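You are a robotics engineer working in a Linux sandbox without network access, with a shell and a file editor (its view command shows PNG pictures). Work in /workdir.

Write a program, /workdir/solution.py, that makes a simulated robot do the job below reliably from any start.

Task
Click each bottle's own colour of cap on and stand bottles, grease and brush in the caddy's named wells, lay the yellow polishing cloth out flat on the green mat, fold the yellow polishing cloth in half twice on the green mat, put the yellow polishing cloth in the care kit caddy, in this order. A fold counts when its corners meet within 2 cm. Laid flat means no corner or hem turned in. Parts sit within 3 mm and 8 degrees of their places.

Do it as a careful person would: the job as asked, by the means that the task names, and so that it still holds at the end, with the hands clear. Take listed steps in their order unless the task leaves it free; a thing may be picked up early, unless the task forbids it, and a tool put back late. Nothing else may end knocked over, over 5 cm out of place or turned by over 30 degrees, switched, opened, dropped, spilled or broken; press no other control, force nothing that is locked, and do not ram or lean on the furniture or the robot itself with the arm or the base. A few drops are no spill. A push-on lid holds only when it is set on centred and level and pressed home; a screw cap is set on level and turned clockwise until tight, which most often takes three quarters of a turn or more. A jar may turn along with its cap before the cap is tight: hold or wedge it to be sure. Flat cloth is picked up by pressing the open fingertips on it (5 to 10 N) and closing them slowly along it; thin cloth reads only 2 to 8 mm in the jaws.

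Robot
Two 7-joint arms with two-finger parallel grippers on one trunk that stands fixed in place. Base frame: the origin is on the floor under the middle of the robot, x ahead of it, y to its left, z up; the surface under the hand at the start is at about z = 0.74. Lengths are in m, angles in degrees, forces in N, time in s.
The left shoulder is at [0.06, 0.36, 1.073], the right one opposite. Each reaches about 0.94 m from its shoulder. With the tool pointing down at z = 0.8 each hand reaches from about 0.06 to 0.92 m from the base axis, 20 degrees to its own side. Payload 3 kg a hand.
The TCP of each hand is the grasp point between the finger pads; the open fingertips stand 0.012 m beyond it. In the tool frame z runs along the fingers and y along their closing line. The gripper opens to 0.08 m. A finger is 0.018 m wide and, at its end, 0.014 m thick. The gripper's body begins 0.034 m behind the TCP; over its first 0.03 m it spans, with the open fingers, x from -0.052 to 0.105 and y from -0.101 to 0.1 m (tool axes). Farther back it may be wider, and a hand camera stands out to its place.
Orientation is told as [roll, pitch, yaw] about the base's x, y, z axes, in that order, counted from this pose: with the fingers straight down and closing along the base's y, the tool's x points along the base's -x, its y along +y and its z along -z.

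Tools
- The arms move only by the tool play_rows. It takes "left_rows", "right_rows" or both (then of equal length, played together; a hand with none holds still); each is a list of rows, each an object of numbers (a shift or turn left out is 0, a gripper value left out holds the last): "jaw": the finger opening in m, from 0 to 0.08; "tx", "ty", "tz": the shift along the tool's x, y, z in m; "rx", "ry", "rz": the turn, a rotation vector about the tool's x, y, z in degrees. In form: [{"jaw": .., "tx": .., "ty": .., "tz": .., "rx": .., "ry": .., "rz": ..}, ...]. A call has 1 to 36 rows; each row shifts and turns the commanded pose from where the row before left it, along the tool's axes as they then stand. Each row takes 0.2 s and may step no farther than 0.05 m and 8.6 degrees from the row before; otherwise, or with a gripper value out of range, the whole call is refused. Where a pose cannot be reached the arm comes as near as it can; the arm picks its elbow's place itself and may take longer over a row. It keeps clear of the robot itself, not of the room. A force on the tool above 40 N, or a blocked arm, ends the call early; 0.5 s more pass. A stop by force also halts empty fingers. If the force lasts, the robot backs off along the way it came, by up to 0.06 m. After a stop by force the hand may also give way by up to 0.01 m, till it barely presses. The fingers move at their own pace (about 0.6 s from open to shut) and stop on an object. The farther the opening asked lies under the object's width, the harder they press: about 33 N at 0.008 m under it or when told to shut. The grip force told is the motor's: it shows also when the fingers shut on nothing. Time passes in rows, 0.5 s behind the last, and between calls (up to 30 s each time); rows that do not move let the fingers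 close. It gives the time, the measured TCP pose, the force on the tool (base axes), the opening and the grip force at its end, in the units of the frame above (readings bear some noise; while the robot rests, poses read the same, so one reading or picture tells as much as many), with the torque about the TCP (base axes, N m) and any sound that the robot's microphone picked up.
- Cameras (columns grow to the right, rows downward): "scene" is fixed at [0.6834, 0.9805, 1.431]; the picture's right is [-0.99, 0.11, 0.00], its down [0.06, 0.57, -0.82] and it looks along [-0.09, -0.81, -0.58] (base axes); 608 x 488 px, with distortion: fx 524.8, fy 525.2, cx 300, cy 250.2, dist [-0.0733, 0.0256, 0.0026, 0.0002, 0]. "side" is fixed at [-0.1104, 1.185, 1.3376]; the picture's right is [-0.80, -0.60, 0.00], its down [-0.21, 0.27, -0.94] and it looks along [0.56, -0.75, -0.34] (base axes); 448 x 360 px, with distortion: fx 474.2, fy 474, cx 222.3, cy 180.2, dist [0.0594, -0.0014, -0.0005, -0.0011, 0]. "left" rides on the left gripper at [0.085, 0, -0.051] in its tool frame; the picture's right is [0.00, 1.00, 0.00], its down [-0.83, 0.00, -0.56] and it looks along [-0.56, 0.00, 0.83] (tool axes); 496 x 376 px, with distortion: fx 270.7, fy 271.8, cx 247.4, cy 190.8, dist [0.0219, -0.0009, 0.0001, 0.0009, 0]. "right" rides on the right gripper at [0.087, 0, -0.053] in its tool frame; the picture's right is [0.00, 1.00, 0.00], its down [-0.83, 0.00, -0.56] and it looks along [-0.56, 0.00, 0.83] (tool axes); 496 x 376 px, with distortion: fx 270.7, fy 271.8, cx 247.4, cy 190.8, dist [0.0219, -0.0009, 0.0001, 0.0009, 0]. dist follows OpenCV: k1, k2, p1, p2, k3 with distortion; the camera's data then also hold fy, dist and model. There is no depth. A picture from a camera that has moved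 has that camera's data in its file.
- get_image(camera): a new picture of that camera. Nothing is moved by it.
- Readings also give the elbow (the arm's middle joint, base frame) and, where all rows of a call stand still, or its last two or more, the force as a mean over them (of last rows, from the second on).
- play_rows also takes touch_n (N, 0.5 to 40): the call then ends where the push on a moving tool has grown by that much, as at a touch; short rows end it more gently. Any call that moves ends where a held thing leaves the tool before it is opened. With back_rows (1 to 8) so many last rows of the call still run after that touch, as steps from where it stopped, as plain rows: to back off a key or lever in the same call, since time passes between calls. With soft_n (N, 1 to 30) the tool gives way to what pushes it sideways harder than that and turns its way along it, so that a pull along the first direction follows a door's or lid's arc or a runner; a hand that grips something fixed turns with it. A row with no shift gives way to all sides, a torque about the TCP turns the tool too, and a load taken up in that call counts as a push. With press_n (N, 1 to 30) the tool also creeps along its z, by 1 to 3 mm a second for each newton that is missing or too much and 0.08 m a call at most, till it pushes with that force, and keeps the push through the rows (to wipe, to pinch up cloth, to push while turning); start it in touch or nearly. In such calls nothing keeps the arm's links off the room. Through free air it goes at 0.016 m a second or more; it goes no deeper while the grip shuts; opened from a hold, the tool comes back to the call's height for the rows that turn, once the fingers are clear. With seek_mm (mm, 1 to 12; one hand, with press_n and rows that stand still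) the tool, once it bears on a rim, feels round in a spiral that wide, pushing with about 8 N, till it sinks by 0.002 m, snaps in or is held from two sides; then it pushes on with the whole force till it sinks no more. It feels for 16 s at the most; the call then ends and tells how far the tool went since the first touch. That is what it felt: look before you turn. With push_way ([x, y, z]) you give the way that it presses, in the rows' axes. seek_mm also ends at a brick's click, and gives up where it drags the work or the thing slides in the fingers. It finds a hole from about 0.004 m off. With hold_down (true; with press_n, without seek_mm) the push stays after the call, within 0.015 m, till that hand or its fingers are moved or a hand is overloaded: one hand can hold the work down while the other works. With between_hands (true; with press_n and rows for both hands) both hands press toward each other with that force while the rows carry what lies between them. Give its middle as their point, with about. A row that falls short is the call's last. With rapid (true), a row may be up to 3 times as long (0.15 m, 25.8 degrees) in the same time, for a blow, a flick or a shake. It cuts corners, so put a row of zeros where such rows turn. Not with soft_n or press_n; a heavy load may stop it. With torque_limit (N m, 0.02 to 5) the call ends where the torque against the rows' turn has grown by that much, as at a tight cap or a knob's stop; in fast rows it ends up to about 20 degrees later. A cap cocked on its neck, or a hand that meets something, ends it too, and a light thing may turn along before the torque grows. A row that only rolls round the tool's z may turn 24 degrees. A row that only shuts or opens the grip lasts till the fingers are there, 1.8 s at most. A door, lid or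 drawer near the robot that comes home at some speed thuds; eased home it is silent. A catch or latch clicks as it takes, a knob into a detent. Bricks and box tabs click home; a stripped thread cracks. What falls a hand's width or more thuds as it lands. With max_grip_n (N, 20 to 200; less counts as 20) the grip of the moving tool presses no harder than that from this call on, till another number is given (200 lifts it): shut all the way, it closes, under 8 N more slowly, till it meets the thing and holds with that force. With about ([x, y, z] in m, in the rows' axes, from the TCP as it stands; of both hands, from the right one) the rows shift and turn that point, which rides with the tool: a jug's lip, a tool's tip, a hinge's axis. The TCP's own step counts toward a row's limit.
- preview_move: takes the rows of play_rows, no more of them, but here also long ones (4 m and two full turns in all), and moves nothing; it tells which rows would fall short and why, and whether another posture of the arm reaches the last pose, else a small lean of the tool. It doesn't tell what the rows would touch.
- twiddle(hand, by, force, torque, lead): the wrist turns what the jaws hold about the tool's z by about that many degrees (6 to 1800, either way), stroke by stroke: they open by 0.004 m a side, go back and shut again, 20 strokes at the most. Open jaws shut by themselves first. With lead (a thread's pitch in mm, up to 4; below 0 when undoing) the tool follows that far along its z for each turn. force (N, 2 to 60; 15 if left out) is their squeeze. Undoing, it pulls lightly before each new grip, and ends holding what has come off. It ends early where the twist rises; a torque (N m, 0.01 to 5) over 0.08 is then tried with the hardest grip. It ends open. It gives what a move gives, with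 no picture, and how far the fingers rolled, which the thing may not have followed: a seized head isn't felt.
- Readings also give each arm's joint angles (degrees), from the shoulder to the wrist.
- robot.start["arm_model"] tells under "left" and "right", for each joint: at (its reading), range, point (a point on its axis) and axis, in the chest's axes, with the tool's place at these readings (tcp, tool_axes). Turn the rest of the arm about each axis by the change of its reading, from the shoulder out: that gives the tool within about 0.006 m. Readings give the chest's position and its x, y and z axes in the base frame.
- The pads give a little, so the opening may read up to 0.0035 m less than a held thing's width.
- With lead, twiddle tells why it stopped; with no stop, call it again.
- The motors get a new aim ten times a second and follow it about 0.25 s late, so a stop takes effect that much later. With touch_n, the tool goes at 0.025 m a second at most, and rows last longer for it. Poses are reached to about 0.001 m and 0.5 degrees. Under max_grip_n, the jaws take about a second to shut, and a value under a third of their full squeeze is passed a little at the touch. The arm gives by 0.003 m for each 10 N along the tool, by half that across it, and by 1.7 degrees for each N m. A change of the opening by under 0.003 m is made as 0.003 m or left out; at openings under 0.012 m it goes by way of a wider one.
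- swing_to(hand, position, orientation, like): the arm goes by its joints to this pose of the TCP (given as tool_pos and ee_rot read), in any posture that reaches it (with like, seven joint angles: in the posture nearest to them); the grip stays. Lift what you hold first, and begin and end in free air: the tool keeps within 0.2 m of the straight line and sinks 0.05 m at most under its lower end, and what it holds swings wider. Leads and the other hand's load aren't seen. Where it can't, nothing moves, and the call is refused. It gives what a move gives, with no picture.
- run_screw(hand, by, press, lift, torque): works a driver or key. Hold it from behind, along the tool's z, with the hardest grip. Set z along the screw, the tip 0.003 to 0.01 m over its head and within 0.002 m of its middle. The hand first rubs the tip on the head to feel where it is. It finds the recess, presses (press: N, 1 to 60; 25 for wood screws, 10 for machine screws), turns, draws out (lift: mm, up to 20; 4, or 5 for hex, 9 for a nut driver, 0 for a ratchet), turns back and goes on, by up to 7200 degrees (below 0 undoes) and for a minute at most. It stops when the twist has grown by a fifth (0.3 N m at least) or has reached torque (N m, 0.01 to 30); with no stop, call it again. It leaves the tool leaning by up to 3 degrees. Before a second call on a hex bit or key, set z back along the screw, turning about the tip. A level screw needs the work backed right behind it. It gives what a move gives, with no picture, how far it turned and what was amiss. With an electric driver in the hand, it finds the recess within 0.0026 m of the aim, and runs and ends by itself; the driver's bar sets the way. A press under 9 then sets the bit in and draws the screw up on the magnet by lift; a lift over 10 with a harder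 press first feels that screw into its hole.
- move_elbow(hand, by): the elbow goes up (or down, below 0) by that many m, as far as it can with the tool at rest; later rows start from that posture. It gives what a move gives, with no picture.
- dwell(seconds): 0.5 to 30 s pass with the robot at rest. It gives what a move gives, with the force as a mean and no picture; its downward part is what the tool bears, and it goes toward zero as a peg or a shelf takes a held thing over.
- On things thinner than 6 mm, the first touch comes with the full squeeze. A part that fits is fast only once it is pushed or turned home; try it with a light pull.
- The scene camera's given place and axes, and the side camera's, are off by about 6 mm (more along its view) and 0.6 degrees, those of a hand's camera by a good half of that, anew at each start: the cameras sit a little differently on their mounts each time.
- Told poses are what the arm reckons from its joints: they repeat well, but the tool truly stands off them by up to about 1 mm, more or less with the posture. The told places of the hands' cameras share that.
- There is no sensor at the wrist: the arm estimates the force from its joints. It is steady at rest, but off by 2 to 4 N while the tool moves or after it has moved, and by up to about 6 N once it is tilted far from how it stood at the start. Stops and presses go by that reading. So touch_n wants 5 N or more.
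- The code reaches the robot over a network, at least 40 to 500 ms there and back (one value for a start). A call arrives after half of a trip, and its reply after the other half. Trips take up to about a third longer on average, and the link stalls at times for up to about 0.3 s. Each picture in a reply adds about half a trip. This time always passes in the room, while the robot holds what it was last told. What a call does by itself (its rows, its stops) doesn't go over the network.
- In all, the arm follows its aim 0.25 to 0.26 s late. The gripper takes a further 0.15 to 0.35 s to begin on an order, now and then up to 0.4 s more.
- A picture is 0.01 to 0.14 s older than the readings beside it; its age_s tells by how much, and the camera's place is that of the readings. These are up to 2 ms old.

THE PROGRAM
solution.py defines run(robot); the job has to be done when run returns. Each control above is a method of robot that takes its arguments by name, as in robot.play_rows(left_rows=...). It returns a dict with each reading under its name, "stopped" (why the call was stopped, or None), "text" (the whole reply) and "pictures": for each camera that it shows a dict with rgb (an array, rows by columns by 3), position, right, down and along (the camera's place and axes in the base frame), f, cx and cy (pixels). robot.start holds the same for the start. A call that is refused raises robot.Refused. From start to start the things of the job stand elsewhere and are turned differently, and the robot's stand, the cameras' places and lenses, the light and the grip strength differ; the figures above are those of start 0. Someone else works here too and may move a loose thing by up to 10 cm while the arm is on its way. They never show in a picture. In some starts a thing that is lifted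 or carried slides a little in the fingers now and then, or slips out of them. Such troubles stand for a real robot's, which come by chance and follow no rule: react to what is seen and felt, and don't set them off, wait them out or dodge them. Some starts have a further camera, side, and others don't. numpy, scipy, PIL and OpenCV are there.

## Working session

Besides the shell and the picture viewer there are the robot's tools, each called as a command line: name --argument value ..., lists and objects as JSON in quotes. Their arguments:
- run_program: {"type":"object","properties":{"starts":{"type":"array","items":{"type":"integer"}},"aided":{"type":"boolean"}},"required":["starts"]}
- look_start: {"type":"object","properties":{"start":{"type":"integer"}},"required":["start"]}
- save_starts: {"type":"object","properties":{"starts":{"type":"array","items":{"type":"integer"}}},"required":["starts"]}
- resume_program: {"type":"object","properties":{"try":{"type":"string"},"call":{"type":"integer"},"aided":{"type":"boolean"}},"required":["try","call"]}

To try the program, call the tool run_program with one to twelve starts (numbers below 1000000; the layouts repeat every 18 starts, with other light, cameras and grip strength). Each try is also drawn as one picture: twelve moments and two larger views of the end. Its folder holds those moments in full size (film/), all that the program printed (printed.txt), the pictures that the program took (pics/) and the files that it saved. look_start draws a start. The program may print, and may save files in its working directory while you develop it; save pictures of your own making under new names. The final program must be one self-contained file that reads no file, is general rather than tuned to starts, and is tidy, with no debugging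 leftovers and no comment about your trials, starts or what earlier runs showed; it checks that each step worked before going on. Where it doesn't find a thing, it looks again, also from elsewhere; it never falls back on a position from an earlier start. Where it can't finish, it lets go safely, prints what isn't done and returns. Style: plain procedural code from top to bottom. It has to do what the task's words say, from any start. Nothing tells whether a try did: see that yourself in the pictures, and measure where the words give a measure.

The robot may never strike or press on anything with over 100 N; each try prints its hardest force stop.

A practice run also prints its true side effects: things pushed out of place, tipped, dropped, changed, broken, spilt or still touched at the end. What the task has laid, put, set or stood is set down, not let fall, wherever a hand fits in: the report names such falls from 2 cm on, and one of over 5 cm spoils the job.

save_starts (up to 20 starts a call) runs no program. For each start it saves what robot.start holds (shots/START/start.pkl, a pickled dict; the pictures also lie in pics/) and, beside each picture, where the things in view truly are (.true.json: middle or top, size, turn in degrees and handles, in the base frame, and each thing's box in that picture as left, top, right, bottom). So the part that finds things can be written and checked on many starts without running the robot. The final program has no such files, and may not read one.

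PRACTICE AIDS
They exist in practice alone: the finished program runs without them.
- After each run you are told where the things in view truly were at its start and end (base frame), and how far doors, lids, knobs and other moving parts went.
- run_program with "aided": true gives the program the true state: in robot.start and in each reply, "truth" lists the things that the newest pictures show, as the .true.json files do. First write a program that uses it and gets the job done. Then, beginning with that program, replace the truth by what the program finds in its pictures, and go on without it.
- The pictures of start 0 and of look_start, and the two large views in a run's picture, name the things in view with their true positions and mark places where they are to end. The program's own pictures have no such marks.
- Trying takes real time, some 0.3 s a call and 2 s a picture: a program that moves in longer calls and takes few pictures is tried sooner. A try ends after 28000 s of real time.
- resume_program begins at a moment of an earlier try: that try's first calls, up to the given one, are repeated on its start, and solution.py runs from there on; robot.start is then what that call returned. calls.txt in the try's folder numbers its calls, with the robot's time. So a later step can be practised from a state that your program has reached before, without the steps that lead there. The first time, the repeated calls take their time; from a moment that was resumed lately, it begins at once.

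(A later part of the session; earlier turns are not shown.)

```bash
cd /workdir && cat src/p0_head.py src/p1_motion.py
```

```text
"""Packs a bicycle care kit: caps the bottles, fills the caddy, then spreads, folds and stows the cloth.

A pose is [x, y, z, yaw, lean_x, lean_y]: the TCP, the turn about the fingers, and the level
direction in which the fingers lean, with the lean in degrees as its length.
"""
import itertools

import cv2
import numpy as np
from scipy.optimize import least_squares
from scipy.spatial.transform import Rotation

HANDS = ('left', 'right')
OTHER = {'left': 'right', 'right': 'left'}
TABLE = 0.74
MAT_TOP = TABLE + 0.002
CLOTH_LEVEL = MAT_TOP + 0.003
TRAVEL_Z, CARRY_Z = TABLE + 0.16, TABLE + 0.22

# The robot: link lengths, and the hand as boxes (x, y and z limits in tool axes).
UPPER_ARM, FOREARM, WRIST_OFFSET, HAND_LENGTH = 0.3266, 0.3928, 0.088, 0.207
REACH = 0.703
TIP = 0.012
FINGERS_DOWN = np.diag([-1.0, 1.0, -1.0])
CAMERA_AT, SIGHT_LINE = np.array([0.086, 0.0, -0.052]), np.array([-0.42, 0.0, 0.907])
HAND_BOXES = np.array([[[-0.035, 0.035], [-0.102, 0.102], [-0.11, -0.034]],
                       [[-0.053, 0.0], [-0.03, 0.03], [-0.11, -0.034]],
                       [[0.0, 0.106], [-0.025, 0.025], [-0.11, -0.036]],
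                       [[-0.06, 0.06], [-0.06, 0.06], [-0.28, -0.11]]])

# The things of the job. A label is its u, v and z on the caddy, its length and its breadth.
MAT_SIZE = np.array([0.44, 0.325])
CADDY_SIZE, CADDY_TOP, CADDY_FLOOR = np.array([0.18, 0.268]), TABLE + 0.022, TABLE + 0.004
LABELS = np.array([[0.0697, -0.0529, CADDY_TOP, 0.0238, 0.0106], [0.0251, -0.0529, CADDY_TOP, 0.0374, 0.0093],
                   [-0.0217, -0.0527, CADDY_TOP, 0.0373, 0.0072], [-0.0665, -0.0526, CADDY_TOP, 0.0371, 0.0084],
                   [-0.0006, 0.0452, CADDY_FLOOR, 0.051, 0.011]])
WELLS = {'brush': (-0.0669, -0.0944), 'grease': (-0.0221, -0.0946), 'wash': (0.0248, -0.0948), 'oil': (0.0678, -0.095)}
TRAY = (0.0, 0.044)
BOTTLES = ('oil', 'wash')
CAP_RADIUS, CAP_HEIGHT = 0.0095, 0.02
CAP_SECTIONS = [(True, [(0.0, CAP_RADIUS), (CAP_HEIGHT, CAP_RADIUS)])]
PARTS = {
    'oil': {'colour': 'blue', 'seat': 0.072, 'sections': [
        (True, [(0.0, 0.0145), (0.027, 0.0145)]), (False, [(0.027, 0.0145), (0.052, 0.0145)]),
        (True, [(0.052, 0.0145), (0.064, 0.0145), (0.072, 0.007)]), (False, [(0.072, 0.006), (0.078, 0.006), (0.088, 0.002)])]},
    'wash': {'colour': 'green', 'seat': 0.082, 'sections': [
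        (True, [(0.0, 0.0175), (0.028, 0.0175)]), (False, [(0.028, 0.0175), (0.061, 0.0175)]),
        (True, [(0.061, 0.0175), (0.074, 0.0175), (0.082, 0.007)]), (False, [(0.082, 0.006), (0.088, 0.006), (0.098, 0.002)])]},
    'oil cap': {'colour': 'blue', 'sections': CAP_SECTIONS},
    'wash cap': {'colour': 'green', 'sections': CAP_SECTIONS},
    'brush': {'colour': 'wood', 'sections': [(False, [(0.0, 0.01), (0.02, 0.01)]), (True, [(0.02, 0.01), (0.036, 0.01)])]},
    'grease': {'colour': 'light', 'sections': [(False, [(0.0, 0.02), (0.038, 0.02)]), (True, [(0.038, 0.02)])]}}

# Places to look at on the bench (u, v), and from how far.
LOOKOUTS = ((-0.3, 0.04, 0.38), (-0.29, -0.26, 0.38), (-0.08, -0.05, 0.38), (-0.45, -0.3, 0.3), (-0.45, 0.02, 0.3),
            (-0.27, -0.15, 0.26), (-0.27, 0.08, 0.26), (-0.27, -0.36, 0.26), (0.05, 0.0, 0.38))
CLOTH_LOOKOUTS = ((-0.42, -0.3), (-0.08, 0.0), (-0.3, 0.0), (0.1, 0.0), (-0.2, -0.3))

# The length of the cloth's side.
SIDE = 0.27
# How so many layers are pinched: the opening, how far in from the corner and then along the closing line,
# the push, and the least that they read in the jaws.
PINCHES = {1: {'jaw': 0.04, 'inset': 0.0105, 'depth': 0.0, 'press': 8, 'least': 0.001},
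           2: {'jaw': 0.044, 'inset': 0.0147, 'depth': 0.0, 'press': 9, 'least': 0.001},
           4: {'jaw': 0.06, 'inset': 0.028, 'depth': 0.0, 'press': 10, 'least': 0.002}}
# The ways of the hands, as pairs of how far along and how high. They lay the cloth out about 0: from in front of
# the bench by one hand or by two, or else from over the bench. Then they fold it on to a hem at 0, and stow it about 0.
KITE_PATH = np.array([(-0.22, 0.42), (-0.23, 0.3), (-0.23, 0.12), (-0.16, 0.05), (0.14, 0.028)])
EDGE_PATH = np.array([(-0.22, 0.29), (-0.22, 0.12), (-0.16, 0.05), (0.08, 0.035), (0.11, 0.02)])
OPEN_PATH = np.array([(-0.2, 0.3), (-0.2, 0.265), (-0.12, 0.24), (-0.04, 0.19), (0.04, 0.11), (0.09, 0.04), (0.11, 0.02)])
FOLD_PATH = np.array([(0.18, 0.05), (0.18, 0.15), (0.13, 0.13), (0.08, 0.075), (0.04, 0.045), (0.0, 0.02)])
LANDING = {1: (0.006, 0.018), 2: (0.011, 0.021)}
CROWD = 0.01
STOW_PATH = ((-0.08, 0.2), (-0.08, 0.15), (0.02, 0.05), (0.035, 0.03))

TRIES, CLOTH_STEPS = 5, 30

robot = None
readings = {}      # the newest value of every reading
aims = {}          # hand -> the pose it was last sent to
mounts = {}        # hand -> correction of its camera's place and turn
world = {}         # what has been found on the bench


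class Trouble(Exception):
    """A step did not go as planned; the caller looks again and retries."""


# ---------------------------------------------------------------- geometry

def heading(angle):
    return np.array([np.cos(np.radians(angle)), np.sin(np.radians(angle))])


def angle_of(vector):
    return np.degrees(np.arctan2(vector[1], vector[0]))


def wrap(angle, period=360.0):
    return (angle + period / 2) % period - period / 2


def unit(vector):
    return vector / max(np.linalg.norm(vector), 1e-9)


def distance(a, b):
    """Level distance between two points."""
    return float(np.hypot(a[0] - b[0], a[1] - b[1]))


def at_height(point, z):
    return np.array([point[0], point[1], z])


def make_pose(point, yaw, lean=(0.0, 0.0)):
    return np.array([*point, yaw, *lean], float)


def tilted(point, yaw, tilt):
    """A pose that leans about the fingers' closing line; a tilt above 0 points them away from the camera."""
    return make_pose(point, yaw, tilt * heading(yaw))


def shifted(pose, dx=0.0, dy=0.0, dz=0.0):
    return pose + [dx, dy, dz, 0, 0, 0]


def tool_axes(pose):
    lean, turn = (cv2.Rodrigues(np.radians(vector))[0] for vector in ([pose[5], -pose[4], 0.0], [0.0, 0.0, pose[3]]))
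    return lean @ turn @ FINGERS_DOWN


def measured(hand):
    """The TCP and the tool's axes as they read."""
    turn = Rotation.from_euler('xyz', readings[hand + '_ee_rot'], degrees=True).as_matrix()
    return np.array(readings[hand + '_tool_pos']), turn @ FINGERS_DOWN


def measured_pose(hand):
    """The pose as it reads, with the yaw unwrapped the way the wrist is wound."""
    point, axes = measured(hand)
    lean = unit(axes[:2, 2]) * np.degrees(np.arccos(np.clip(-axes[2, 2], -1, 1)))
    yaw = angle_of(-(tool_axes(make_pose(point, 0, lean)) @ FINGERS_DOWN).T @ axes[:, 0])
    joints = readings[hand + '_joint angles']
    wound = (joints[6] - joints[0] - joints[2]) * (1 if hand == 'left' else -1)
    return make_pose(point, wound + wrap(yaw - wound), lean)


def bench_point(u, v, z=TABLE):
    """Bench axes start at the mat's middle: u runs away from the caddy, v away from the wall."""
    return at_height(world['mat'] + u * heading(world['mat_yaw']) + v * heading(world['mat_yaw'] + 90), z)


def bench_coords(points):
    axes = np.array([heading(world['mat_yaw']), heading(world['mat_yaw'] + 90)])
    return (np.asarray(points)[..., :2] - world['mat']) @ axes.T


# ---------------------------------------------------------------- what an arm can do

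def shoulder(hand):
    return np.array(readings['chest position']) + world['shoulders'][hand]


def bearing(hand, point):
    return angle_of(point[:2] - shoulder(hand)[:2])


def wrist_of(hand, point, axes):
    flange = point - HAND_LENGTH * axes[:, 2]
    arm = unit(flange - shoulder(hand))
    return flange - WRIST_OFFSET * unit(arm - (arm @ axes[:, 2]) * axes[:, 2])


def stretch(hand, pose):
    return np.linalg.norm(wrist_of(hand, pose[:3], tool_axes(pose)) - shoulder(hand))


def can_reach(hand, pose):
    twist = (pose[3] - bearing(hand, pose)) * (1 if hand == 'left' else -1)
    return 0.22 < stretch(hand, pose) <= REACH + 1e-3 and -200 <= twist <= 105


def reaching(hand, point, yaw, lean=(0.0, 0.0)):
    """A pose at a point that leans farther outward, if the reach demands it."""
    for extra in range(47):
        pose = make_pose(point, yaw, lean + extra * heading(bearing(hand, point)))
        if stretch(hand, pose) <= REACH:
            break
    return pose


def in_reach(hand, point):
    return stretch(hand, make_pose(point, 0, 45 * heading(bearing(hand, point)))) <= REACH


def yaw_choices(hand, point, yaw, period=180):
    """The yaws, a period apart, that the wrist can take at a point."""
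    side = 1 if hand == 'left' else -1
    first = bearing(hand, point) + wrap(yaw - bearing(hand, point))
    return [y for y in first + np.arange(-360, 361, period) if -200 <= (y - bearing(hand, point)) * side <= 105]


def hand_boxes(jaw):
    finger = [[[-0.009, 0.009], [jaw / 2, jaw / 2 + 0.014], [-0.01, TIP]],
              [[-0.011, 0.011], [jaw / 2, jaw / 2 + 0.027], [-0.034, -0.01]]]
    twin = [[x, [-y[1], -y[0]], z] for x, y, z in finger]
    return np.concatenate([HAND_BOXES, finger, twin])


def box_corners(pose, boxes):
    corners = np.array([corner for box in boxes for corner in itertools.product(*box)])
    return pose[:3] + corners @ tool_axes(pose).T


def gap_to_points(pose, boxes, points):
    if not len(points):
        return 1.0
    local = ((points - pose[:3]) @ tool_axes(pose))[:, None, :]
    outside = np.maximum(np.maximum(boxes[:, :, 0] - local, local - boxes[:, :, 1]), 0)
    return float(np.linalg.norm(outside, axis=2).min())


def room_gap(pose, jaw=0.08, points=()):
    """The hand's least distance from the wall, the bench top (its fingers aside) and the points."""
    body = box_corners(pose, HAND_BOXES)
    return min(body[:, 2].min() - MAT_TOP, bench_coords(body)[:, 1].min() - world['wall'] - 0.01,
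               gap_to_points(pose, hand_boxes(jaw), points))


def wrist_clears(hand, pose, points):
    """Whether the wrist, which sinks as the hand leans, stays above the points."""
    offsets = points - wrist_of(hand, pose[:3], tool_axes(pose))
    return not ((np.hypot(offsets[:, 0], offsets[:, 1]) < 0.15) & (offsets[:, 2] > -0.066)).any()


def poses_at(hand, point, yaws, jaw, points, tilts=(0,), under=()):
    """The ways to have the TCP at a point, come from above, each as its cost and its pose."""
    tall, points = points[points[:, 2] > TABLE + 0.07], points[np.linalg.norm(points[:, :2] - point[:2], axis=1) < 0.17]
    options = []
    for tilt, wanted in itertools.product(tilts, yaws):
        for yaw in yaw_choices(hand, point, wanted, 360):
            pose = tilted(point + [0, 0, 1e-4 * abs(tilt)], yaw, tilt)
            if can_reach(hand, pose) and can_reach(hand, shifted(pose, dz=0.12)) and gap_to_points(pose, HAND_BOXES, under) > 0.002:
                gap = room_gap(pose, jaw, points)
                if gap > 0.003 and wrist_clears(hand, pose, tall) and unhindered(hand, pose) and unhindered(hand, shifted(pose, dz=0.12)):
                    cost = (abs(yaw - bearing(hand, point)) + 0.3 * abs(yaw - aims[hand][3])) / 120 + abs(tilt) / 10
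                    options.append((cost + 150 * max(0.02 - gap, 0), pose))
    return options


def cheapest(options):
    """Of some tuples that begin with a cost, the one that costs least; None if there is none."""
    return min((option for option in options if option and np.isfinite(option[0])), key=lambda option: option[0], default=None)


def arm_spheres(hand, pose):
    """The arm, elbow up, with the room that the robot keeps round it, as spheres: rows of x, y, z and radius."""
    axes, start = tool_axes(pose), shoulder(hand)
    wrist = wrist_of(hand, pose[:3], axes)
    span = min(np.linalg.norm(wrist - start), UPPER_ARM + FOREARM - 1e-3)
    along = unit(wrist - start)
    ahead = (span ** 2 + UPPER_ARM ** 2 - FOREARM ** 2) / (2 * span)
    elbow = start + along * ahead + unit([0, 0, 1] - along * along[2]) * np.sqrt(max(UPPER_ARM ** 2 - ahead ** 2, 0))
    spheres = [[*p, 0.085] for p in np.linspace(start, elbow, 4)] + [[*p, 0.085] for p in np.linspace(elbow, wrist, 7)]
    for x, y, z, radius in ((0, 0, -0.26, 0.075), (0, 0, -0.2, 0.075), (0, 0, -0.135, 0.06), (0, -0.07, -0.07, 0.042),
                            (0, 0, -0.07, 0.052), (0, 0.07, -0.07, 0.042), (0.088, 0, -0.06, 0.028), (0, 0, -0.01, 0.03)):
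        spheres.append([*(pose[:3] + axes @ [x, y, z]), radius])
    return np.array(spheres)


def arms_gap(poses):
    a, b = (arm_spheres(hand, poses[hand]) for hand in HANDS)
    return float((np.linalg.norm(a[:, None, :3] - b[:, :3], axis=2) - a[:, 3:] - b[:, 3]).min())


# ---------------------------------------------------------------- moving

def call(control, **arguments):
    try:
        reply = getattr(robot, control)(**arguments)
    except robot.Refused as refusal:
        raise Trouble(f'{control} was refused: {refusal}')
    readings.update({name: value for name, value in reply.items() if name != 'pictures'})
    return reply


def rows_through(hand, poses):
    point, axes = measured(hand)
    rows = []
    for pose in poses:
        next_axes = tool_axes(pose)
        step = [*(axes.T @ (pose[:3] - point)), *Rotation.from_matrix(axes.T @ next_axes).as_rotvec(degrees=True)]
        rows.append(dict(zip(('tx', 'ty', 'tz', 'rx', 'ry', 'rz'), map(float, step))))
        point, axes = pose[:3], next_axes
    return rows


def miss(hand, pose):
    """How far the hand stands from a pose, a degree counting as 2 mm."""
    point, axes = measured(hand)
    turn = Rotation.from_matrix(axes.T @ tool_axes(pose)).magnitude()
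    return np.linalg.norm(point - pose[:3]) + 0.002 * np.degrees(turn)


def move_hands(paths, step=0.04, turn=7.0, jaw=None, rest=0, **options):
    """Moves one or both hands through their waypoints. Tells whether a touch that was asked for ended it."""
    now = {hand: aims[hand] if miss(hand, aims[hand]) < 0.003 else measured_pose(hand) for hand in paths}
    poses = {hand: [] for hand in paths}
    for waypoints in zip(*paths.values()):
        legs = [goal - now[hand] for hand, goal in zip(paths, waypoints)]
        count = max(max(np.linalg.norm(leg[:3]) / step, (abs(leg[3]) + np.linalg.norm(leg[4:])) / turn) for leg in legs)
        count = max(1, int(np.ceil(count - 1e-6)))
        for hand, goal in zip(paths, waypoints):
            poses[hand] += list(np.linspace(now[hand], goal, count + 1)[1:])
            now[hand] = goal
    for hand in paths:
        poses[hand] += [now[hand]] * rest
    while any(poses.values()):
        rows = {hand + '_rows': rows_through(hand, poses[hand][:36]) for hand in paths}
        for hand in paths:
            if jaw is not None:
                rows[hand + '_rows'][0]['jaw'] = float(jaw)
            aims[hand], poses[hand] = poses[hand][:36][-1], poses[hand][36:]
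        stopped = call('play_rows', **rows, **options)['stopped']
        if not stopped and astray(paths) and 'out of reach' not in readings['text']:
            stopped = call('play_rows', **{hand + '_rows': rows_through(hand, [aims[hand]]) for hand in paths})['stopped']
        if stopped or astray(paths):
            aims.update({hand: measured_pose(hand) for hand in paths})
            if stopped and 'as much as was asked' in stopped:
                return True
            raise Trouble(stopped or 'an arm fell short')
    return False


def astray(hands):
    return any(miss(hand, aims[hand]) > 0.012 for hand in hands)


def move(hand, *waypoints, **options):
    return move_hands({hand: waypoints}, **options)


def set_jaws(hands, jaw, **options):
    """Opens or shuts the fingers where the hands stand."""
    stopped = call('play_rows', **{hand + '_rows': [{'jaw': float(jaw)}, {}] for hand in hands}, **options)['stopped']
    if stopped and jaw == 0:
        aims.update({hand: measured_pose(hand) for hand in hands})
        raise Trouble(stopped)


def width(hand):
    return readings[hand + '_width']


def lifted(hand, pose, z):
    """The same pose, no lower than z, leaning more if the reach demands it."""
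    return reaching(hand, at_height(pose, max(pose[2], z)), pose[3], pose[4:])


def path_gap(hand, waypoints):
    """How near a hand's arm comes to the other one on its way through some poses."""
    path = np.concatenate([np.linspace(a, b, 6)[1:] for a, b in zip([aims[hand]] + waypoints, waypoints)])
    return min(arms_gap({hand: pose, OTHER[hand]: aims[OTHER[hand]]}) for pose in path)


def unhindered(hand, pose):
    """Whether a pose is clear of the other arm, if that one holds the cloth and so can't make way."""
    return OTHER[hand] not in world['pinched'] or arms_gap({hand: pose, OTHER[hand]: aims[OTHER[hand]]}) > 0.012


def make_way(hand, waypoints):
    if OTHER[hand] not in world['pinched'] and path_gap(hand, waypoints) < 0.05:
        park(OTHER[hand], [aims[hand]] + waypoints)


def travel(hand, goal, z=TRAVEL_Z, **options):
    """Up, across above everything on the bench and round the other arm, and down to the goal."""
    raise_elbow(hand)
    legs = [lifted(hand, aims[hand], z), lifted(hand, goal, z), goal]
    if distance(aims[hand], goal) < 0.02 and abs(aims[hand][3] - goal[3]) < 10:
        legs = [goal]
    make_way(hand, legs)
    if len(legs) > 1 and path_gap(hand, legs) < 0.02:
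        middle = (legs[0] + legs[1]) / 2
        bends = [shifted(middle, *(aside * unit((middle - aims[OTHER[hand]])[:2]))) for aside in (0.0, 0.06, 0.12, 0.2, 0.3)]
        routes = [[legs[0], lifted(hand, bend, z), *legs[1:]] for bend in bends if in_reach(hand, bend[:3])]
        legs = max(routes or [legs], key=lambda route: min(path_gap(hand, route), 0.03))
    starts = [aims[hand]] + legs
    move(hand, *([leg for leg, start in zip(legs, starts) if np.abs(leg - start).max() > 1e-4] or [goal]), **options)


def park(hand, others):
    """Takes a hand back near its shoulder, clear of the wall and of the poses that the other hand is to take."""
    options = []
    for angle, span in itertools.product(range(-75, 76, 15), (0.3, 0.38)):
        pose = make_pose(at_height(shoulder(hand)[:2] + span * heading(angle), TABLE + 0.36), angle)
        gap = min(arms_gap({hand: pose, OTHER[hand]: other}) for other in others)
        options.append((min(gap, 0.16) - 5 * max(0.07 - room_gap(pose), 0) - 0.03 * distance(pose, aims[hand]) - 2e-4 * abs(angle), pose))
    goal = max(options, key=lambda option: option[0])[1]
    if miss(hand, goal) > 0.02:
        move(hand, lifted(hand, aims[hand], TRAVEL_Z + 0.05), goal)
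        raise_elbow(hand)


def raise_elbow(hand):
    """Undoes the sideways drift of the elbow that turns of the wrist bring about."""
    if abs(readings[hand + '_joint angles'][2]) > 45 and aims[hand][2] > TRAVEL_Z - 0.05:
        call('move_elbow', hand=hand, by=0.3)
```

```bash
cd /workdir && cat src/p5_run.py src/dev.py dry.py t22.py cl.sh last.sh build.sh
```

```text
# ---------------------------------------------------------------- the job

def find_bench():
    views = [prepared(picture, camera) for camera, picture in robot.start['pictures'].items()]
    for hand in (None, *HANDS):
        if hand:
            inward = 0.12 * heading(bearing(hand, aims[hand]))
            move(hand, shifted(aims[hand], *-inward, 0.05))
            views = [look(camera) for camera in robot.start['pictures']]
        mat = find_mat(views)
        if mat:
            world['mat'], world['mat_yaw'] = mat
            world['wall'] = find_wall(views)
            if world['wall']:
                world['heap_grid'] = make_grid(bench_point(-0.1, -0.15), world['mat_yaw'], 0.5, 0.36, 0.01)
                world['heaps'] = {colour: np.zeros(world['heap_grid'].shape[:2]) for colour in ('orange', 'yellow')}
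                return
    raise Trouble('the mat and the bench are not to be seen')


def loose_parts():
    return [name for name in PARTS if name not in world['stowed'] and not (name.endswith(' cap') and world['capped'].get(name[:-4]))]


def make_safe():
    """Recovers from a mishap, also from one that happens meanwhile."""
    for _ in range(3):
        try:
            return recover()
        except Trouble as trouble:
            print(f'While making things safe: {trouble}.')
            back_off()


def persist(step, *arguments):
    """Does a step; after a mishap it makes things safe, looks again and tries anew."""
    for attempt in range(TRIES):
        try:
            if attempt and loose_parts():
                search('caddy', *loose_parts())
            return step(*arguments)
        except Trouble as trouble:
            print(f'A step went wrong: {trouble}.')
            make_safe()
    raise Trouble('the same step went wrong too often')


def pack_cloth():
    persist(find_mat_closely)
    world['cloth'] = bench_point(*CLOTH_LOOKOUTS[0])[:2]
    if not any(persist(cloth_step) for _ in range(CLOTH_STEPS)):
        raise Trouble('the cloth would not lie as it should')


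def undone():
    return ([f'cap the {bottle} bottle' for bottle in BOTTLES if not world['capped'].get(bottle)]
            + [f'stand the {name} in its well' for name in WELLS if name not in world['stowed']]
            + ['lay the cloth flat and fold it', 'fold the cloth again', 'put the cloth in the caddy'][len(world['spines']):])


def run(the_robot):
    global robot
    robot = the_robot
    readings.update(robot.start)
    aims.update({hand: measured_pose(hand) for hand in HANDS})
    mounts.clear()
    world.clear()
    world.update({'shoulders': {hand: np.array(robot.start['arm_model'][hand]['point'][0]) for hand in HANDS}, 'parts': {}, 'held': {},
                  'capped': {}, 'stowed': set(), 'pinched': set(), 'leading': [], 'by hem': False, 'spines': []})
    try:
        find_bench()
        persist(search, 'caddy', *PARTS)
        for hand in HANDS:
            persist(calibrate, hand)
        for bottle in BOTTLES:
            persist(click_cap, bottle)
        for name in WELLS:
            persist(stand_in_well, name)
        pack_cloth()
    except Trouble as trouble:
        make_safe()
        print(f'Gave up, as {trouble}. Not done: ' + '; '.join(undone()) + '.')


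# ---- development only
import sys, pickle, time, traceback, functools
LOG=[]; CALLS=[]; TRUTH=[]; DEPTH=[0]
_call=call
def call(control, **a):
    r=_call(control, **a)
    if r.get('truth'): TRUTH[:]=r['truth']
    if control=='get_image':
        p=dict(r['pictures'][a['camera']]); p['rgb']=cv2.imencode('.png',p['rgb'])[1]
        LOG.append(dict(cam=a['camera'],pic=p,truth=r.get('truth'),S={k:v for k,v in readings.items() if k not in('pictures','text','truth')},
                        world=pickle.dumps({k:v for k,v in world.items() if k!='heap_grid'}),mounts=dict(mounts),aims=dict(aims),by=[f.name for f in traceback.extract_stack()[-7:-2]]))
    else:
        CALLS.append(dict(control=control,a={k:(v if not k.endswith('_rows') else len(v)) for k,v in a.items()},S={k:v for k,v in readings.items() if k not in('pictures','truth','arm_model')},aims=dict(aims),by=[f.name for f in traceback.extract_stack()[-7:-1]],n=len(LOG)))
        extra=[l[:150] for l in r['text'].split('\n') if not l.startswith(('stops so far','hardest press','left_','right_','chest','t:','left joints','right joints')) and 'as much as was asked' not in l]
        if extra: print('  '*DEPTH[0]+'!',r['t'],extra)
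    return r
def short(x):
    if isinstance(x,np.ndarray): return str(np.round(x,4).tolist()) if x.size<13 else 'arr'
    if isinstance(x,dict): return ('cloth(%.4f,%s,%s)'%(x['area'],x['whole'],[(np.round(bench_coords(c['at']),3).tolist(),round(c['quality'],2)) for c in x['corners']]) if 'outline' in x else 'corner(%s,%.2f)'%(np.round(bench_coords(x['at']),3).tolist(),x['quality']) if 'quality' in x else '{'+','.join(f'{k}:{short(v)}' for k,v in x.items())+'}' if len(x)<8 else 'dict')
    if isinstance(x,(tuple,list,set)): return '('+','.join(short(v) for v in list(x)[:8])+')'
    if isinstance(x,(float,np.floating)): return '%.4f'%x
    return 'fn' if callable(x) else str(x)
def traced(name):
    f=globals()[name]
    def g(*a,**k):
        print('  '*DEPTH[0]+name,short(a),'t',readings.get('t'),'#%d'%len(LOG)); DEPTH[0]+=1
        try: r=f(*a,**k)
        finally: DEPTH[0]-=1
        if r is not None: print('  '*DEPTH[0]+' ->',short(r))
        return r
    globals()[name]=g
def traced1(name):
    f=globals()[name]
    def g(*a,**k):
        r=f(*a,**k); print('  '*DEPTH[0]+name,short(a),'->',short(r),'t',readings.get('t'),'#%d'%len(LOG)); return r
    globals()[name]=g
def traced0(name):
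    f=globals()[name]
    def g(*a,**k):
        print('  '*DEPTH[0]+'C|',name); DEPTH[0]+=1
        try: return f(*a,**k)
        finally: DEPTH[0]-=1
    globals()[name]=g
for n in 'search calibrate pick shift set_down click_cap stand_in_well into_well recover'.split(): traced(n)
for n in 'lower note_things'.split(): traced1(n)
for n in 'lay_by_corner lay_by_side turn_strip stow_cloth'.split(): traced0(n)
def bc(p): return np.round([*bench_coords(p),p[2]-MAT_TOP],3).tolist()
def true_cloth():
    t=[t for t in TRUTH if t['name']=='yellow polishing cloth']
    return (np.array(t[0]['own_corners']),t[0]['lies_open']) if t else (None,None)
def say(*a): print('  '*DEPTH[0]+'C|',*a)
_see=see_cloth
def see_cloth(*a):
    cl=_see(*a); C,o=true_cloth()
    if readings['t']>TMAX: raise SystemError('time')
    if C is not None:
        ids=lambda p:min((round(distance(p,c)*1000),k) for k,c in enumerate(C))
        r=rectangle(cl['outline']); T=np.array([t['at'] for t in box_tips(cl)]); g=[round(1000*float(np.linalg.norm(a-b))) for a,b in itertools.combinations(C,2)]
        more='gaps %s'%g if world['spines'] else 'sides %s off %s z %s %s'%((1000*np.linalg.norm(T-np.roll(T,1,0),axis=1)).round().astype(int),[ids(t)[0] for t in T],(1000*(C[[ids(t)[1] for t in T],2]-MAT_TOP)).round().astype(int),'FLAT' if lies_flat(cl) else '') if o>0.85 else 'hems '+' '.join('%.1f%s'%(f,'TF'[max(ids(e['at'])[0] for e in ends)>12]) for f,ends in whole_hems(cl))
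        say('see #%d t%.0f open %.2f area %.2f %.0fx%.0f'%(len(LOG)-1,readings['t'],o,cl['area']/SIDE**2,1000*r[2],1000*r[3]),more)
    return cl
TMAX=850
_see0=_see
def held(tag):
    look('scene'); C,o=true_cloth()
    if C is not None: say(tag,'#%d'%(len(LOG)-1),*['%s w%.1f %s'%(h[0],1000*width(h),' '.join('c%d%s'%(k,(1000*(c-measured(h)[0])@measured(h)[1]).round().astype(int).tolist()) for k,c in enumerate(C) if np.linalg.norm(c-measured(h)[0])<0.06)) for h in sorted(world['pinched'])])
_pinch=pinch
def pinch(*a,**k):
    try: return _pinch(*a,**k)
    finally: held('pinch')
_plan=plan_sweep
def plan_sweep(sk,places):
    s=_plan(sk,places)
    if s: say('sweep span %.3f base %s way %.0f line %.0f L%s R%s gap %.3f'%(s['span'],bench_coords(s['base']).round(2),s['way']-world['mat_yaw'],s['line']-world['mat_yaw'],s['left'].astype(int),s['right'].astype(int),min(arms_gap(station(s,*p)) for p in places)))
    return s
_low=lower_corner
def lower_corner(hand,near,outward,way):
    p=_low(hand,near,outward,way); C,_=true_cloth(); ax=np.array([way,outward])
    if C is not None: say('lower',hand,'#%d'%(len(LOG)-1),'shift',(1000*ax@(p-near)).round(),'true-seen',[(1000*np.r_[ax@(c[:2]-p),c[2]-MAT_TOP]).round().tolist() for c in C if distance(c,p)<0.04 and c[2]<MAT_TOP+0.028])
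    return p
_fold=lay_over
def lay_over(sweep,layers):
    _fold(sweep,layers); look('scene'); C,_=true_cloth(); ax=np.array([heading(world['spines'][-1]),heading(world['spines'][-1]+90)])
    if C is not None: say('folded #%d'%(len(LOG)-1),[(1000*np.r_[ax@(c[:2]-world['cloth'])+[SIDE/4,0],c[2]-MAT_TOP]).round().astype(int).tolist() for c in C],'gaps',[round(1000*float(np.linalg.norm(a-b))) for a,b in itertools.combinations(C,2)])
def report(tag,cam='scene'):
    look(cam); C,_=true_cloth(); ax=np.array([heading(world['spines'][-1]),heading(world['spines'][-1]+90)])
    if C is not None: say(tag,'#%d'%(len(LOG)-1),[(1000*np.r_[ax@(c[:2]-C[0,:2]),c[2]-MAT_TOP]).round().astype(int).tolist() for c in C],'gaps',[round(1000*float(np.linalg.norm(a-b))) for a,b in itertools.combinations(C,2)])
_again=corner_again
def corner_again(view,corner,eye):
    p=_again(view,corner,eye); C,_=true_cloth(); ax=np.array([corner['inward'],heading(angle_of(corner['inward'])+90)])
    if C is not None: say('again',view['camera'],'#%d'%(len(LOG)-1),'moved',(1000*ax@(p-corner['at'])).round(),'true',[(1000*np.r_[ax@(c[:2]-p),c[2]-MAT_TOP]).round().tolist() for c in C if distance(c,p)<0.03])
    return p
def resumed(r):
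    global robot
    robot=r; st=pickle.loads(STATE); readings.update(st['S']); readings.update(r.start); world.update(st['world']); world['pinched']=set(world['pinched']); world.setdefault('leading',[]); world.setdefault('by hem',False); world.setdefault('spines',[]); mounts.update(st['mounts'])
    world['heap_grid']=make_grid(bench_point(-0.1,-0.15),world['mat_yaw'],0.5,0.36,0.01)
    aims.update({h:measured_pose(h) for h in HANDS})
    for h in HANDS:
        if h not in mounts: calibrate(h)
    exec(RESUME)
STATE=None
_run=run
def run(r):
    out=sys.stdout; sys.stdout=open('out.txt','w',buffering=1)
    try: (resumed if STATE else _run)(r)
    except Exception: traceback.print_exc(file=sys.stdout); print(traceback.format_exc()[-300:],file=out)
    finally: print(mounts); pickle.dump(LOG,open('log.pkl','wb')); pickle.dump(CALLS,open('calls.pkl','wb'))
TRIES=3
# kinematic dry run
from off import *
G=load(*all_parts()); globals().update(G)
def setup(s):
    st=pickle.load(open(f'shots/{s}/start.pkl','rb')); readings.update(st); world.clear(); T=start_truth(s)+start_truth(s+18)
    world.update(shoulders={hand: np.array(st['arm_model'][hand]['point'][0]) for hand in HANDS},parts={}, held={}, pinched=set(), leading=[], spines=[], **{'by hem':False}, capped={'oil':1,'wash':1}, stowed=set(WELLS))
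    G['measured_pose']=measured_pose; G['measured']=measured; G['width']=width; aims.update({hand: measured_pose(hand) for hand in HANDS}); mounts.clear(); G['hiding']=hiding
    class R: start=st
    G['robot']=R; find_bench()
    for c in('left','right'): note_heaps(prepared(st['pictures'][c],c))
    t=[t for t in T if t['name']=='care kit caddy' and 'centre' in t][0]; world['caddy']=np.r_[t['centre'][:2],t['yaw']+180]
    t=[t for t in T if t['name']=='green mat'][0]; world['mat']=np.array(t['top'][:2]); world['mat_yaw']=t['yaw']-90
    for n in WELLS: world['parts'][n]=well_place(n)
    world['heaps']['yellow'][:]=0
    G.update(measured=lambda h:(aims[h][:3],tool_axes(aims[h])),width=lambda h:0.0035,hiding=lambda v,*a:v); return T
STRETCH=[0.24]; VERB=[0]
def fake_move(paths,step=0.04,turn=7.0,jaw=None,rest=0,**o):
    import traceback
    pts=clutter('yellow','orange'); now=dict(aims); worst=[1,1,0]
    if o.get('touch_n')==5 and len(world['pinched'])==2 and len(paths)==1:
        h=list(paths)[0]; g=paths[h][-1]; p=aims[OTHER[h]][:2]+STRETCH[0]*unit((g-aims[OTHER[h]])[:2]); paths={h:[make_pose(at_height(p,g[2]),g[3],g[4:])]}
    elif o.get('touch_n')==5:
        paths={h:[make_pose(at_height(p[-1],max(p[-1][2],0.756)),p[-1][3],p[-1][4:])] for h,p in paths.items()}
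    for wp in zip(*paths.values()):
        for f in np.linspace(0,1,8)[1:]:
            P=dict(now); P.update({h:now[h]+f*(g-now[h]) for h,g in zip(paths,wp)})
            worst[0]=min(worst[0],arms_gap(P))
            for h in paths:
                worst[1]=min(worst[1],room_gap(P[h],0.03,pts),1 if wrist_clears(h,P[h],pts) else -1)
                worst[2]=max(worst[2],np.linalg.norm(wrist_of(h,P[h][:3],tool_axes(P[h]))-shoulder(h))-REACH)
        now.update(zip(paths,wp))
    aims.update(now); who=[f.name for f in traceback.extract_stack()[-5:-1] if f.name not in('move','<module>')]
    if worst[0]<0.012 or worst[1]<0.002 or worst[2]>0.006 or VERB[0]: print('    ',who[-2:],list(paths),'arms %.3f room %.3f over %.3f'%tuple(worst), *( [show(h) for h in paths] ))
    return 'touch_n' in o
def show(h): p=aims[h]; return '%s(%.3f,%.3f,%.3f y%.0f l%.0f)'%(h[0],*bench_coords(p),p[2],p[3]-world['mat_yaw'],np.linalg.norm(p[4:]))
def polygon(uv):
    P=np.array([bench_point(*p)[:2] for p in uv]); out=np.concatenate([np.linspace(a,b,max(2,round(distance(a,b)/0.002)),endpoint=False) for a,b in zip(P,np.roll(P,-1,0))])
    return {'outline':out,'whole':True,'area':cv2.contourArea(P.astype(np.float32)),'corners':find_corners(out,np.ones(len(out),bool)),'middle':P.mean(0)}
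CL=[None]
G.update(move_hands=fake_move,set_jaws=lambda *a,**k:None,width=lambda h:0.002,raise_elbow=lambda h:None,look=lambda h:{'at':aims[h][:3]},corner_again=lambda v,c,e:c['at'],find_cloth=lambda v:CL[0],note_heaps=lambda v:None,hiding=lambda v,*a:v,
         miss=lambda h,p:np.abs(aims[h]-p).max(),measured=lambda h:(aims[h][:3],tool_axes(aims[h])))
STANDS={'A':4,'B':1,'C':7,'D':8,'E':13}

def fake_call(control,**a):
    if a.get('press_n'):
        for h in HANDS:
            if h+'_rows' in a: aims[h]=shifted(aims[h],*0.01*tool_axes(aims[h])[:,2])
    return {'stopped':None}
_mp=G['measured_pose']
def arm(): G.update(call=fake_call,measured_pose=lambda h:aims[h],search=lambda *a:None)
from dry import *
import sys
def sw(s): return 'base %s way %.0f line %.0f span %.3f L%s R%s'%(bench_coords(s['base']).round(3),s['way']-world['mat_yaw'],s['line']-world['mat_yaw'],s['span'],s['left'],s['right'])
_ps=G['plan_sweep']; LAST=[None]
def ps(*a,**k):
    t=time.time(); r=_ps(*a,**k)
    if r is None: print('     no plan'); return r
    LAST[0]=r; print('     plan',sw(r),'gap %.3f'%min(arms_gap(station(r,*p)) for p in a[1]),'lean',[round(max(np.linalg.norm(station(r,*p)[h][4:]) for p in a[1])) for h in HANDS],'%.1fs'%(time.time()-t)); return r
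G['plan_sweep']=ps
_p=G['pinch']
def pn(*a): _p(*a); print('     pinch',[show(h) for h in a[0]])
G['pinch']=pn
G['lower_corner']=lambda h,near,out,way: near+0.008*out
DONE=[0]; _olc=G['on_lower_corners']
def olc(s,l): r=_olc(s,l); DONE[0]=1; LAST[0]=r; return r
G['on_lower_corners']=olc
_lo=G['lay_over']
def lo(s,l): DONE[0]=0; _lo(s,l); print('     fold',sw(LAST[0]),show('left'),show('right'))
G['lay_over']=lo
def rect(s,a,b,w):
    P=[bench_coords(s['base']+x*heading(s['way'])+y*heading(s['way']+90)) for x,y in((a,-w),(b,-w),(b,w),(a,w))]; world['cloth']=bench_point(*np.mean(P,0))[:2]; return polygon(P)
def ccw(P):
    P=np.array(P); return P if cv2.contourArea(P.astype(np.float32),True)>0 else P[::-1]
_rel=G['release']; HELD={}
def rel(*h,**k): HELD.update({x:bench_coords(aims[x]) for x in h}); _rel(*h,**k)
G['release']=rel
for n in sys.argv[1]:
    setup(STANDS[n]); arm(); print('==',n); t0=time.time()
    try:
        world['cloth']=bench_point(-0.42,-0.3)[:2]
        CL[0]=polygon([(-0.424,-0.441),(-0.36,-0.36),(-0.369,-0.22),(-0.414,-0.199),(-0.479,-0.278)])
        cloth_step(); print('  laid',show('left'),show('right'),list(world['pinched']))
        a=bench_coords(aims['right']); d=unit(bench_coords(world['cloth'])-a); e=np.array([-d[1],d[0]])
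        CL[0]=polygon(ccw([a,a+0.26*d-0.105*e,a+0.365*d,a+0.26*d+0.105*e])); cloth_step(); print('  side',show('left'),show('right'),list(world['pinched']))
        a,b=HELD['right'],HELD['left']; w=-heading(LAST[0]['way']-world['mat_yaw']); x=unit(b-a); sg=np.sign(x[0]*w[1]-x[1]*w[0]); x=heading(angle_of(x)-20*sg); y=heading(angle_of(x)+90*sg)
        CL[0]=polygon(ccw([a,a+0.272*x+0.1*y,a+0.272*(x+y),a+0.272*y])); print('  ',[(round(f,1),[bench_coords(c['at']).round(2) for c in e]) for f,e in whole_hems(CL[0])]); cloth_step(); print('  hem',world['by hem'])
        CL[0]=rect(LAST[0],-0.137,0.137,0.137); print('  relay',lay_by_hem(see_cloth()))
        CL[0]=rect(LAST[0],-0.137,0.137,0.137); print('  fold1',lies_flat(CL[0])); cloth_step()
        CL[0]=rect(LAST[0],-0.0,0.14,0.14); print('  turn'); cloth_step(); print('    ',show(strong_hand()))
        if len(world['spines'])==1: CL[0]=rect(LAST[0],0.2-0.275,0.2,0.0675); print('  fold2'); cloth_step()
        CL[0]=rect(LAST[0],-0.0,0.145,0.07); print('  stow',world['spines']); cloth_step(); print('    ',show(strong_hand()))
    except Trouble as e: print('  TROUBLE',e)
    print('  time',round(time.time()-t0,1))
for r in "$@"; do echo == $r; grep 'C|\|Trying\|!\|Error\|Could' /workdir/runs/$r/out.txt | grep -v "snap\|\['stops so far: .'\]\|take_both\|again [lr]" | sed 's/ *C| //; s/ gaps \[[^]]*\] corners//; s/ box / /; s/ base \[.*\] #/ #/' | cut -c1-${W:-150}; done
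cd /workdir; r=$(ls runs | sort | tail -1); echo $r; grep 'C|\|Trouble\|Error\|Trying' runs/$r/out.txt | cut -c1-${W:-230}; [ -n "$1" ] && python3 t23.py $r "$@"; true
cd /workdir; cat src/p[0-9]_*.py $@ > solution.py; python3 -m pyflakes solution.py 2>/dev/null | head; python3 -c "import solution"
```

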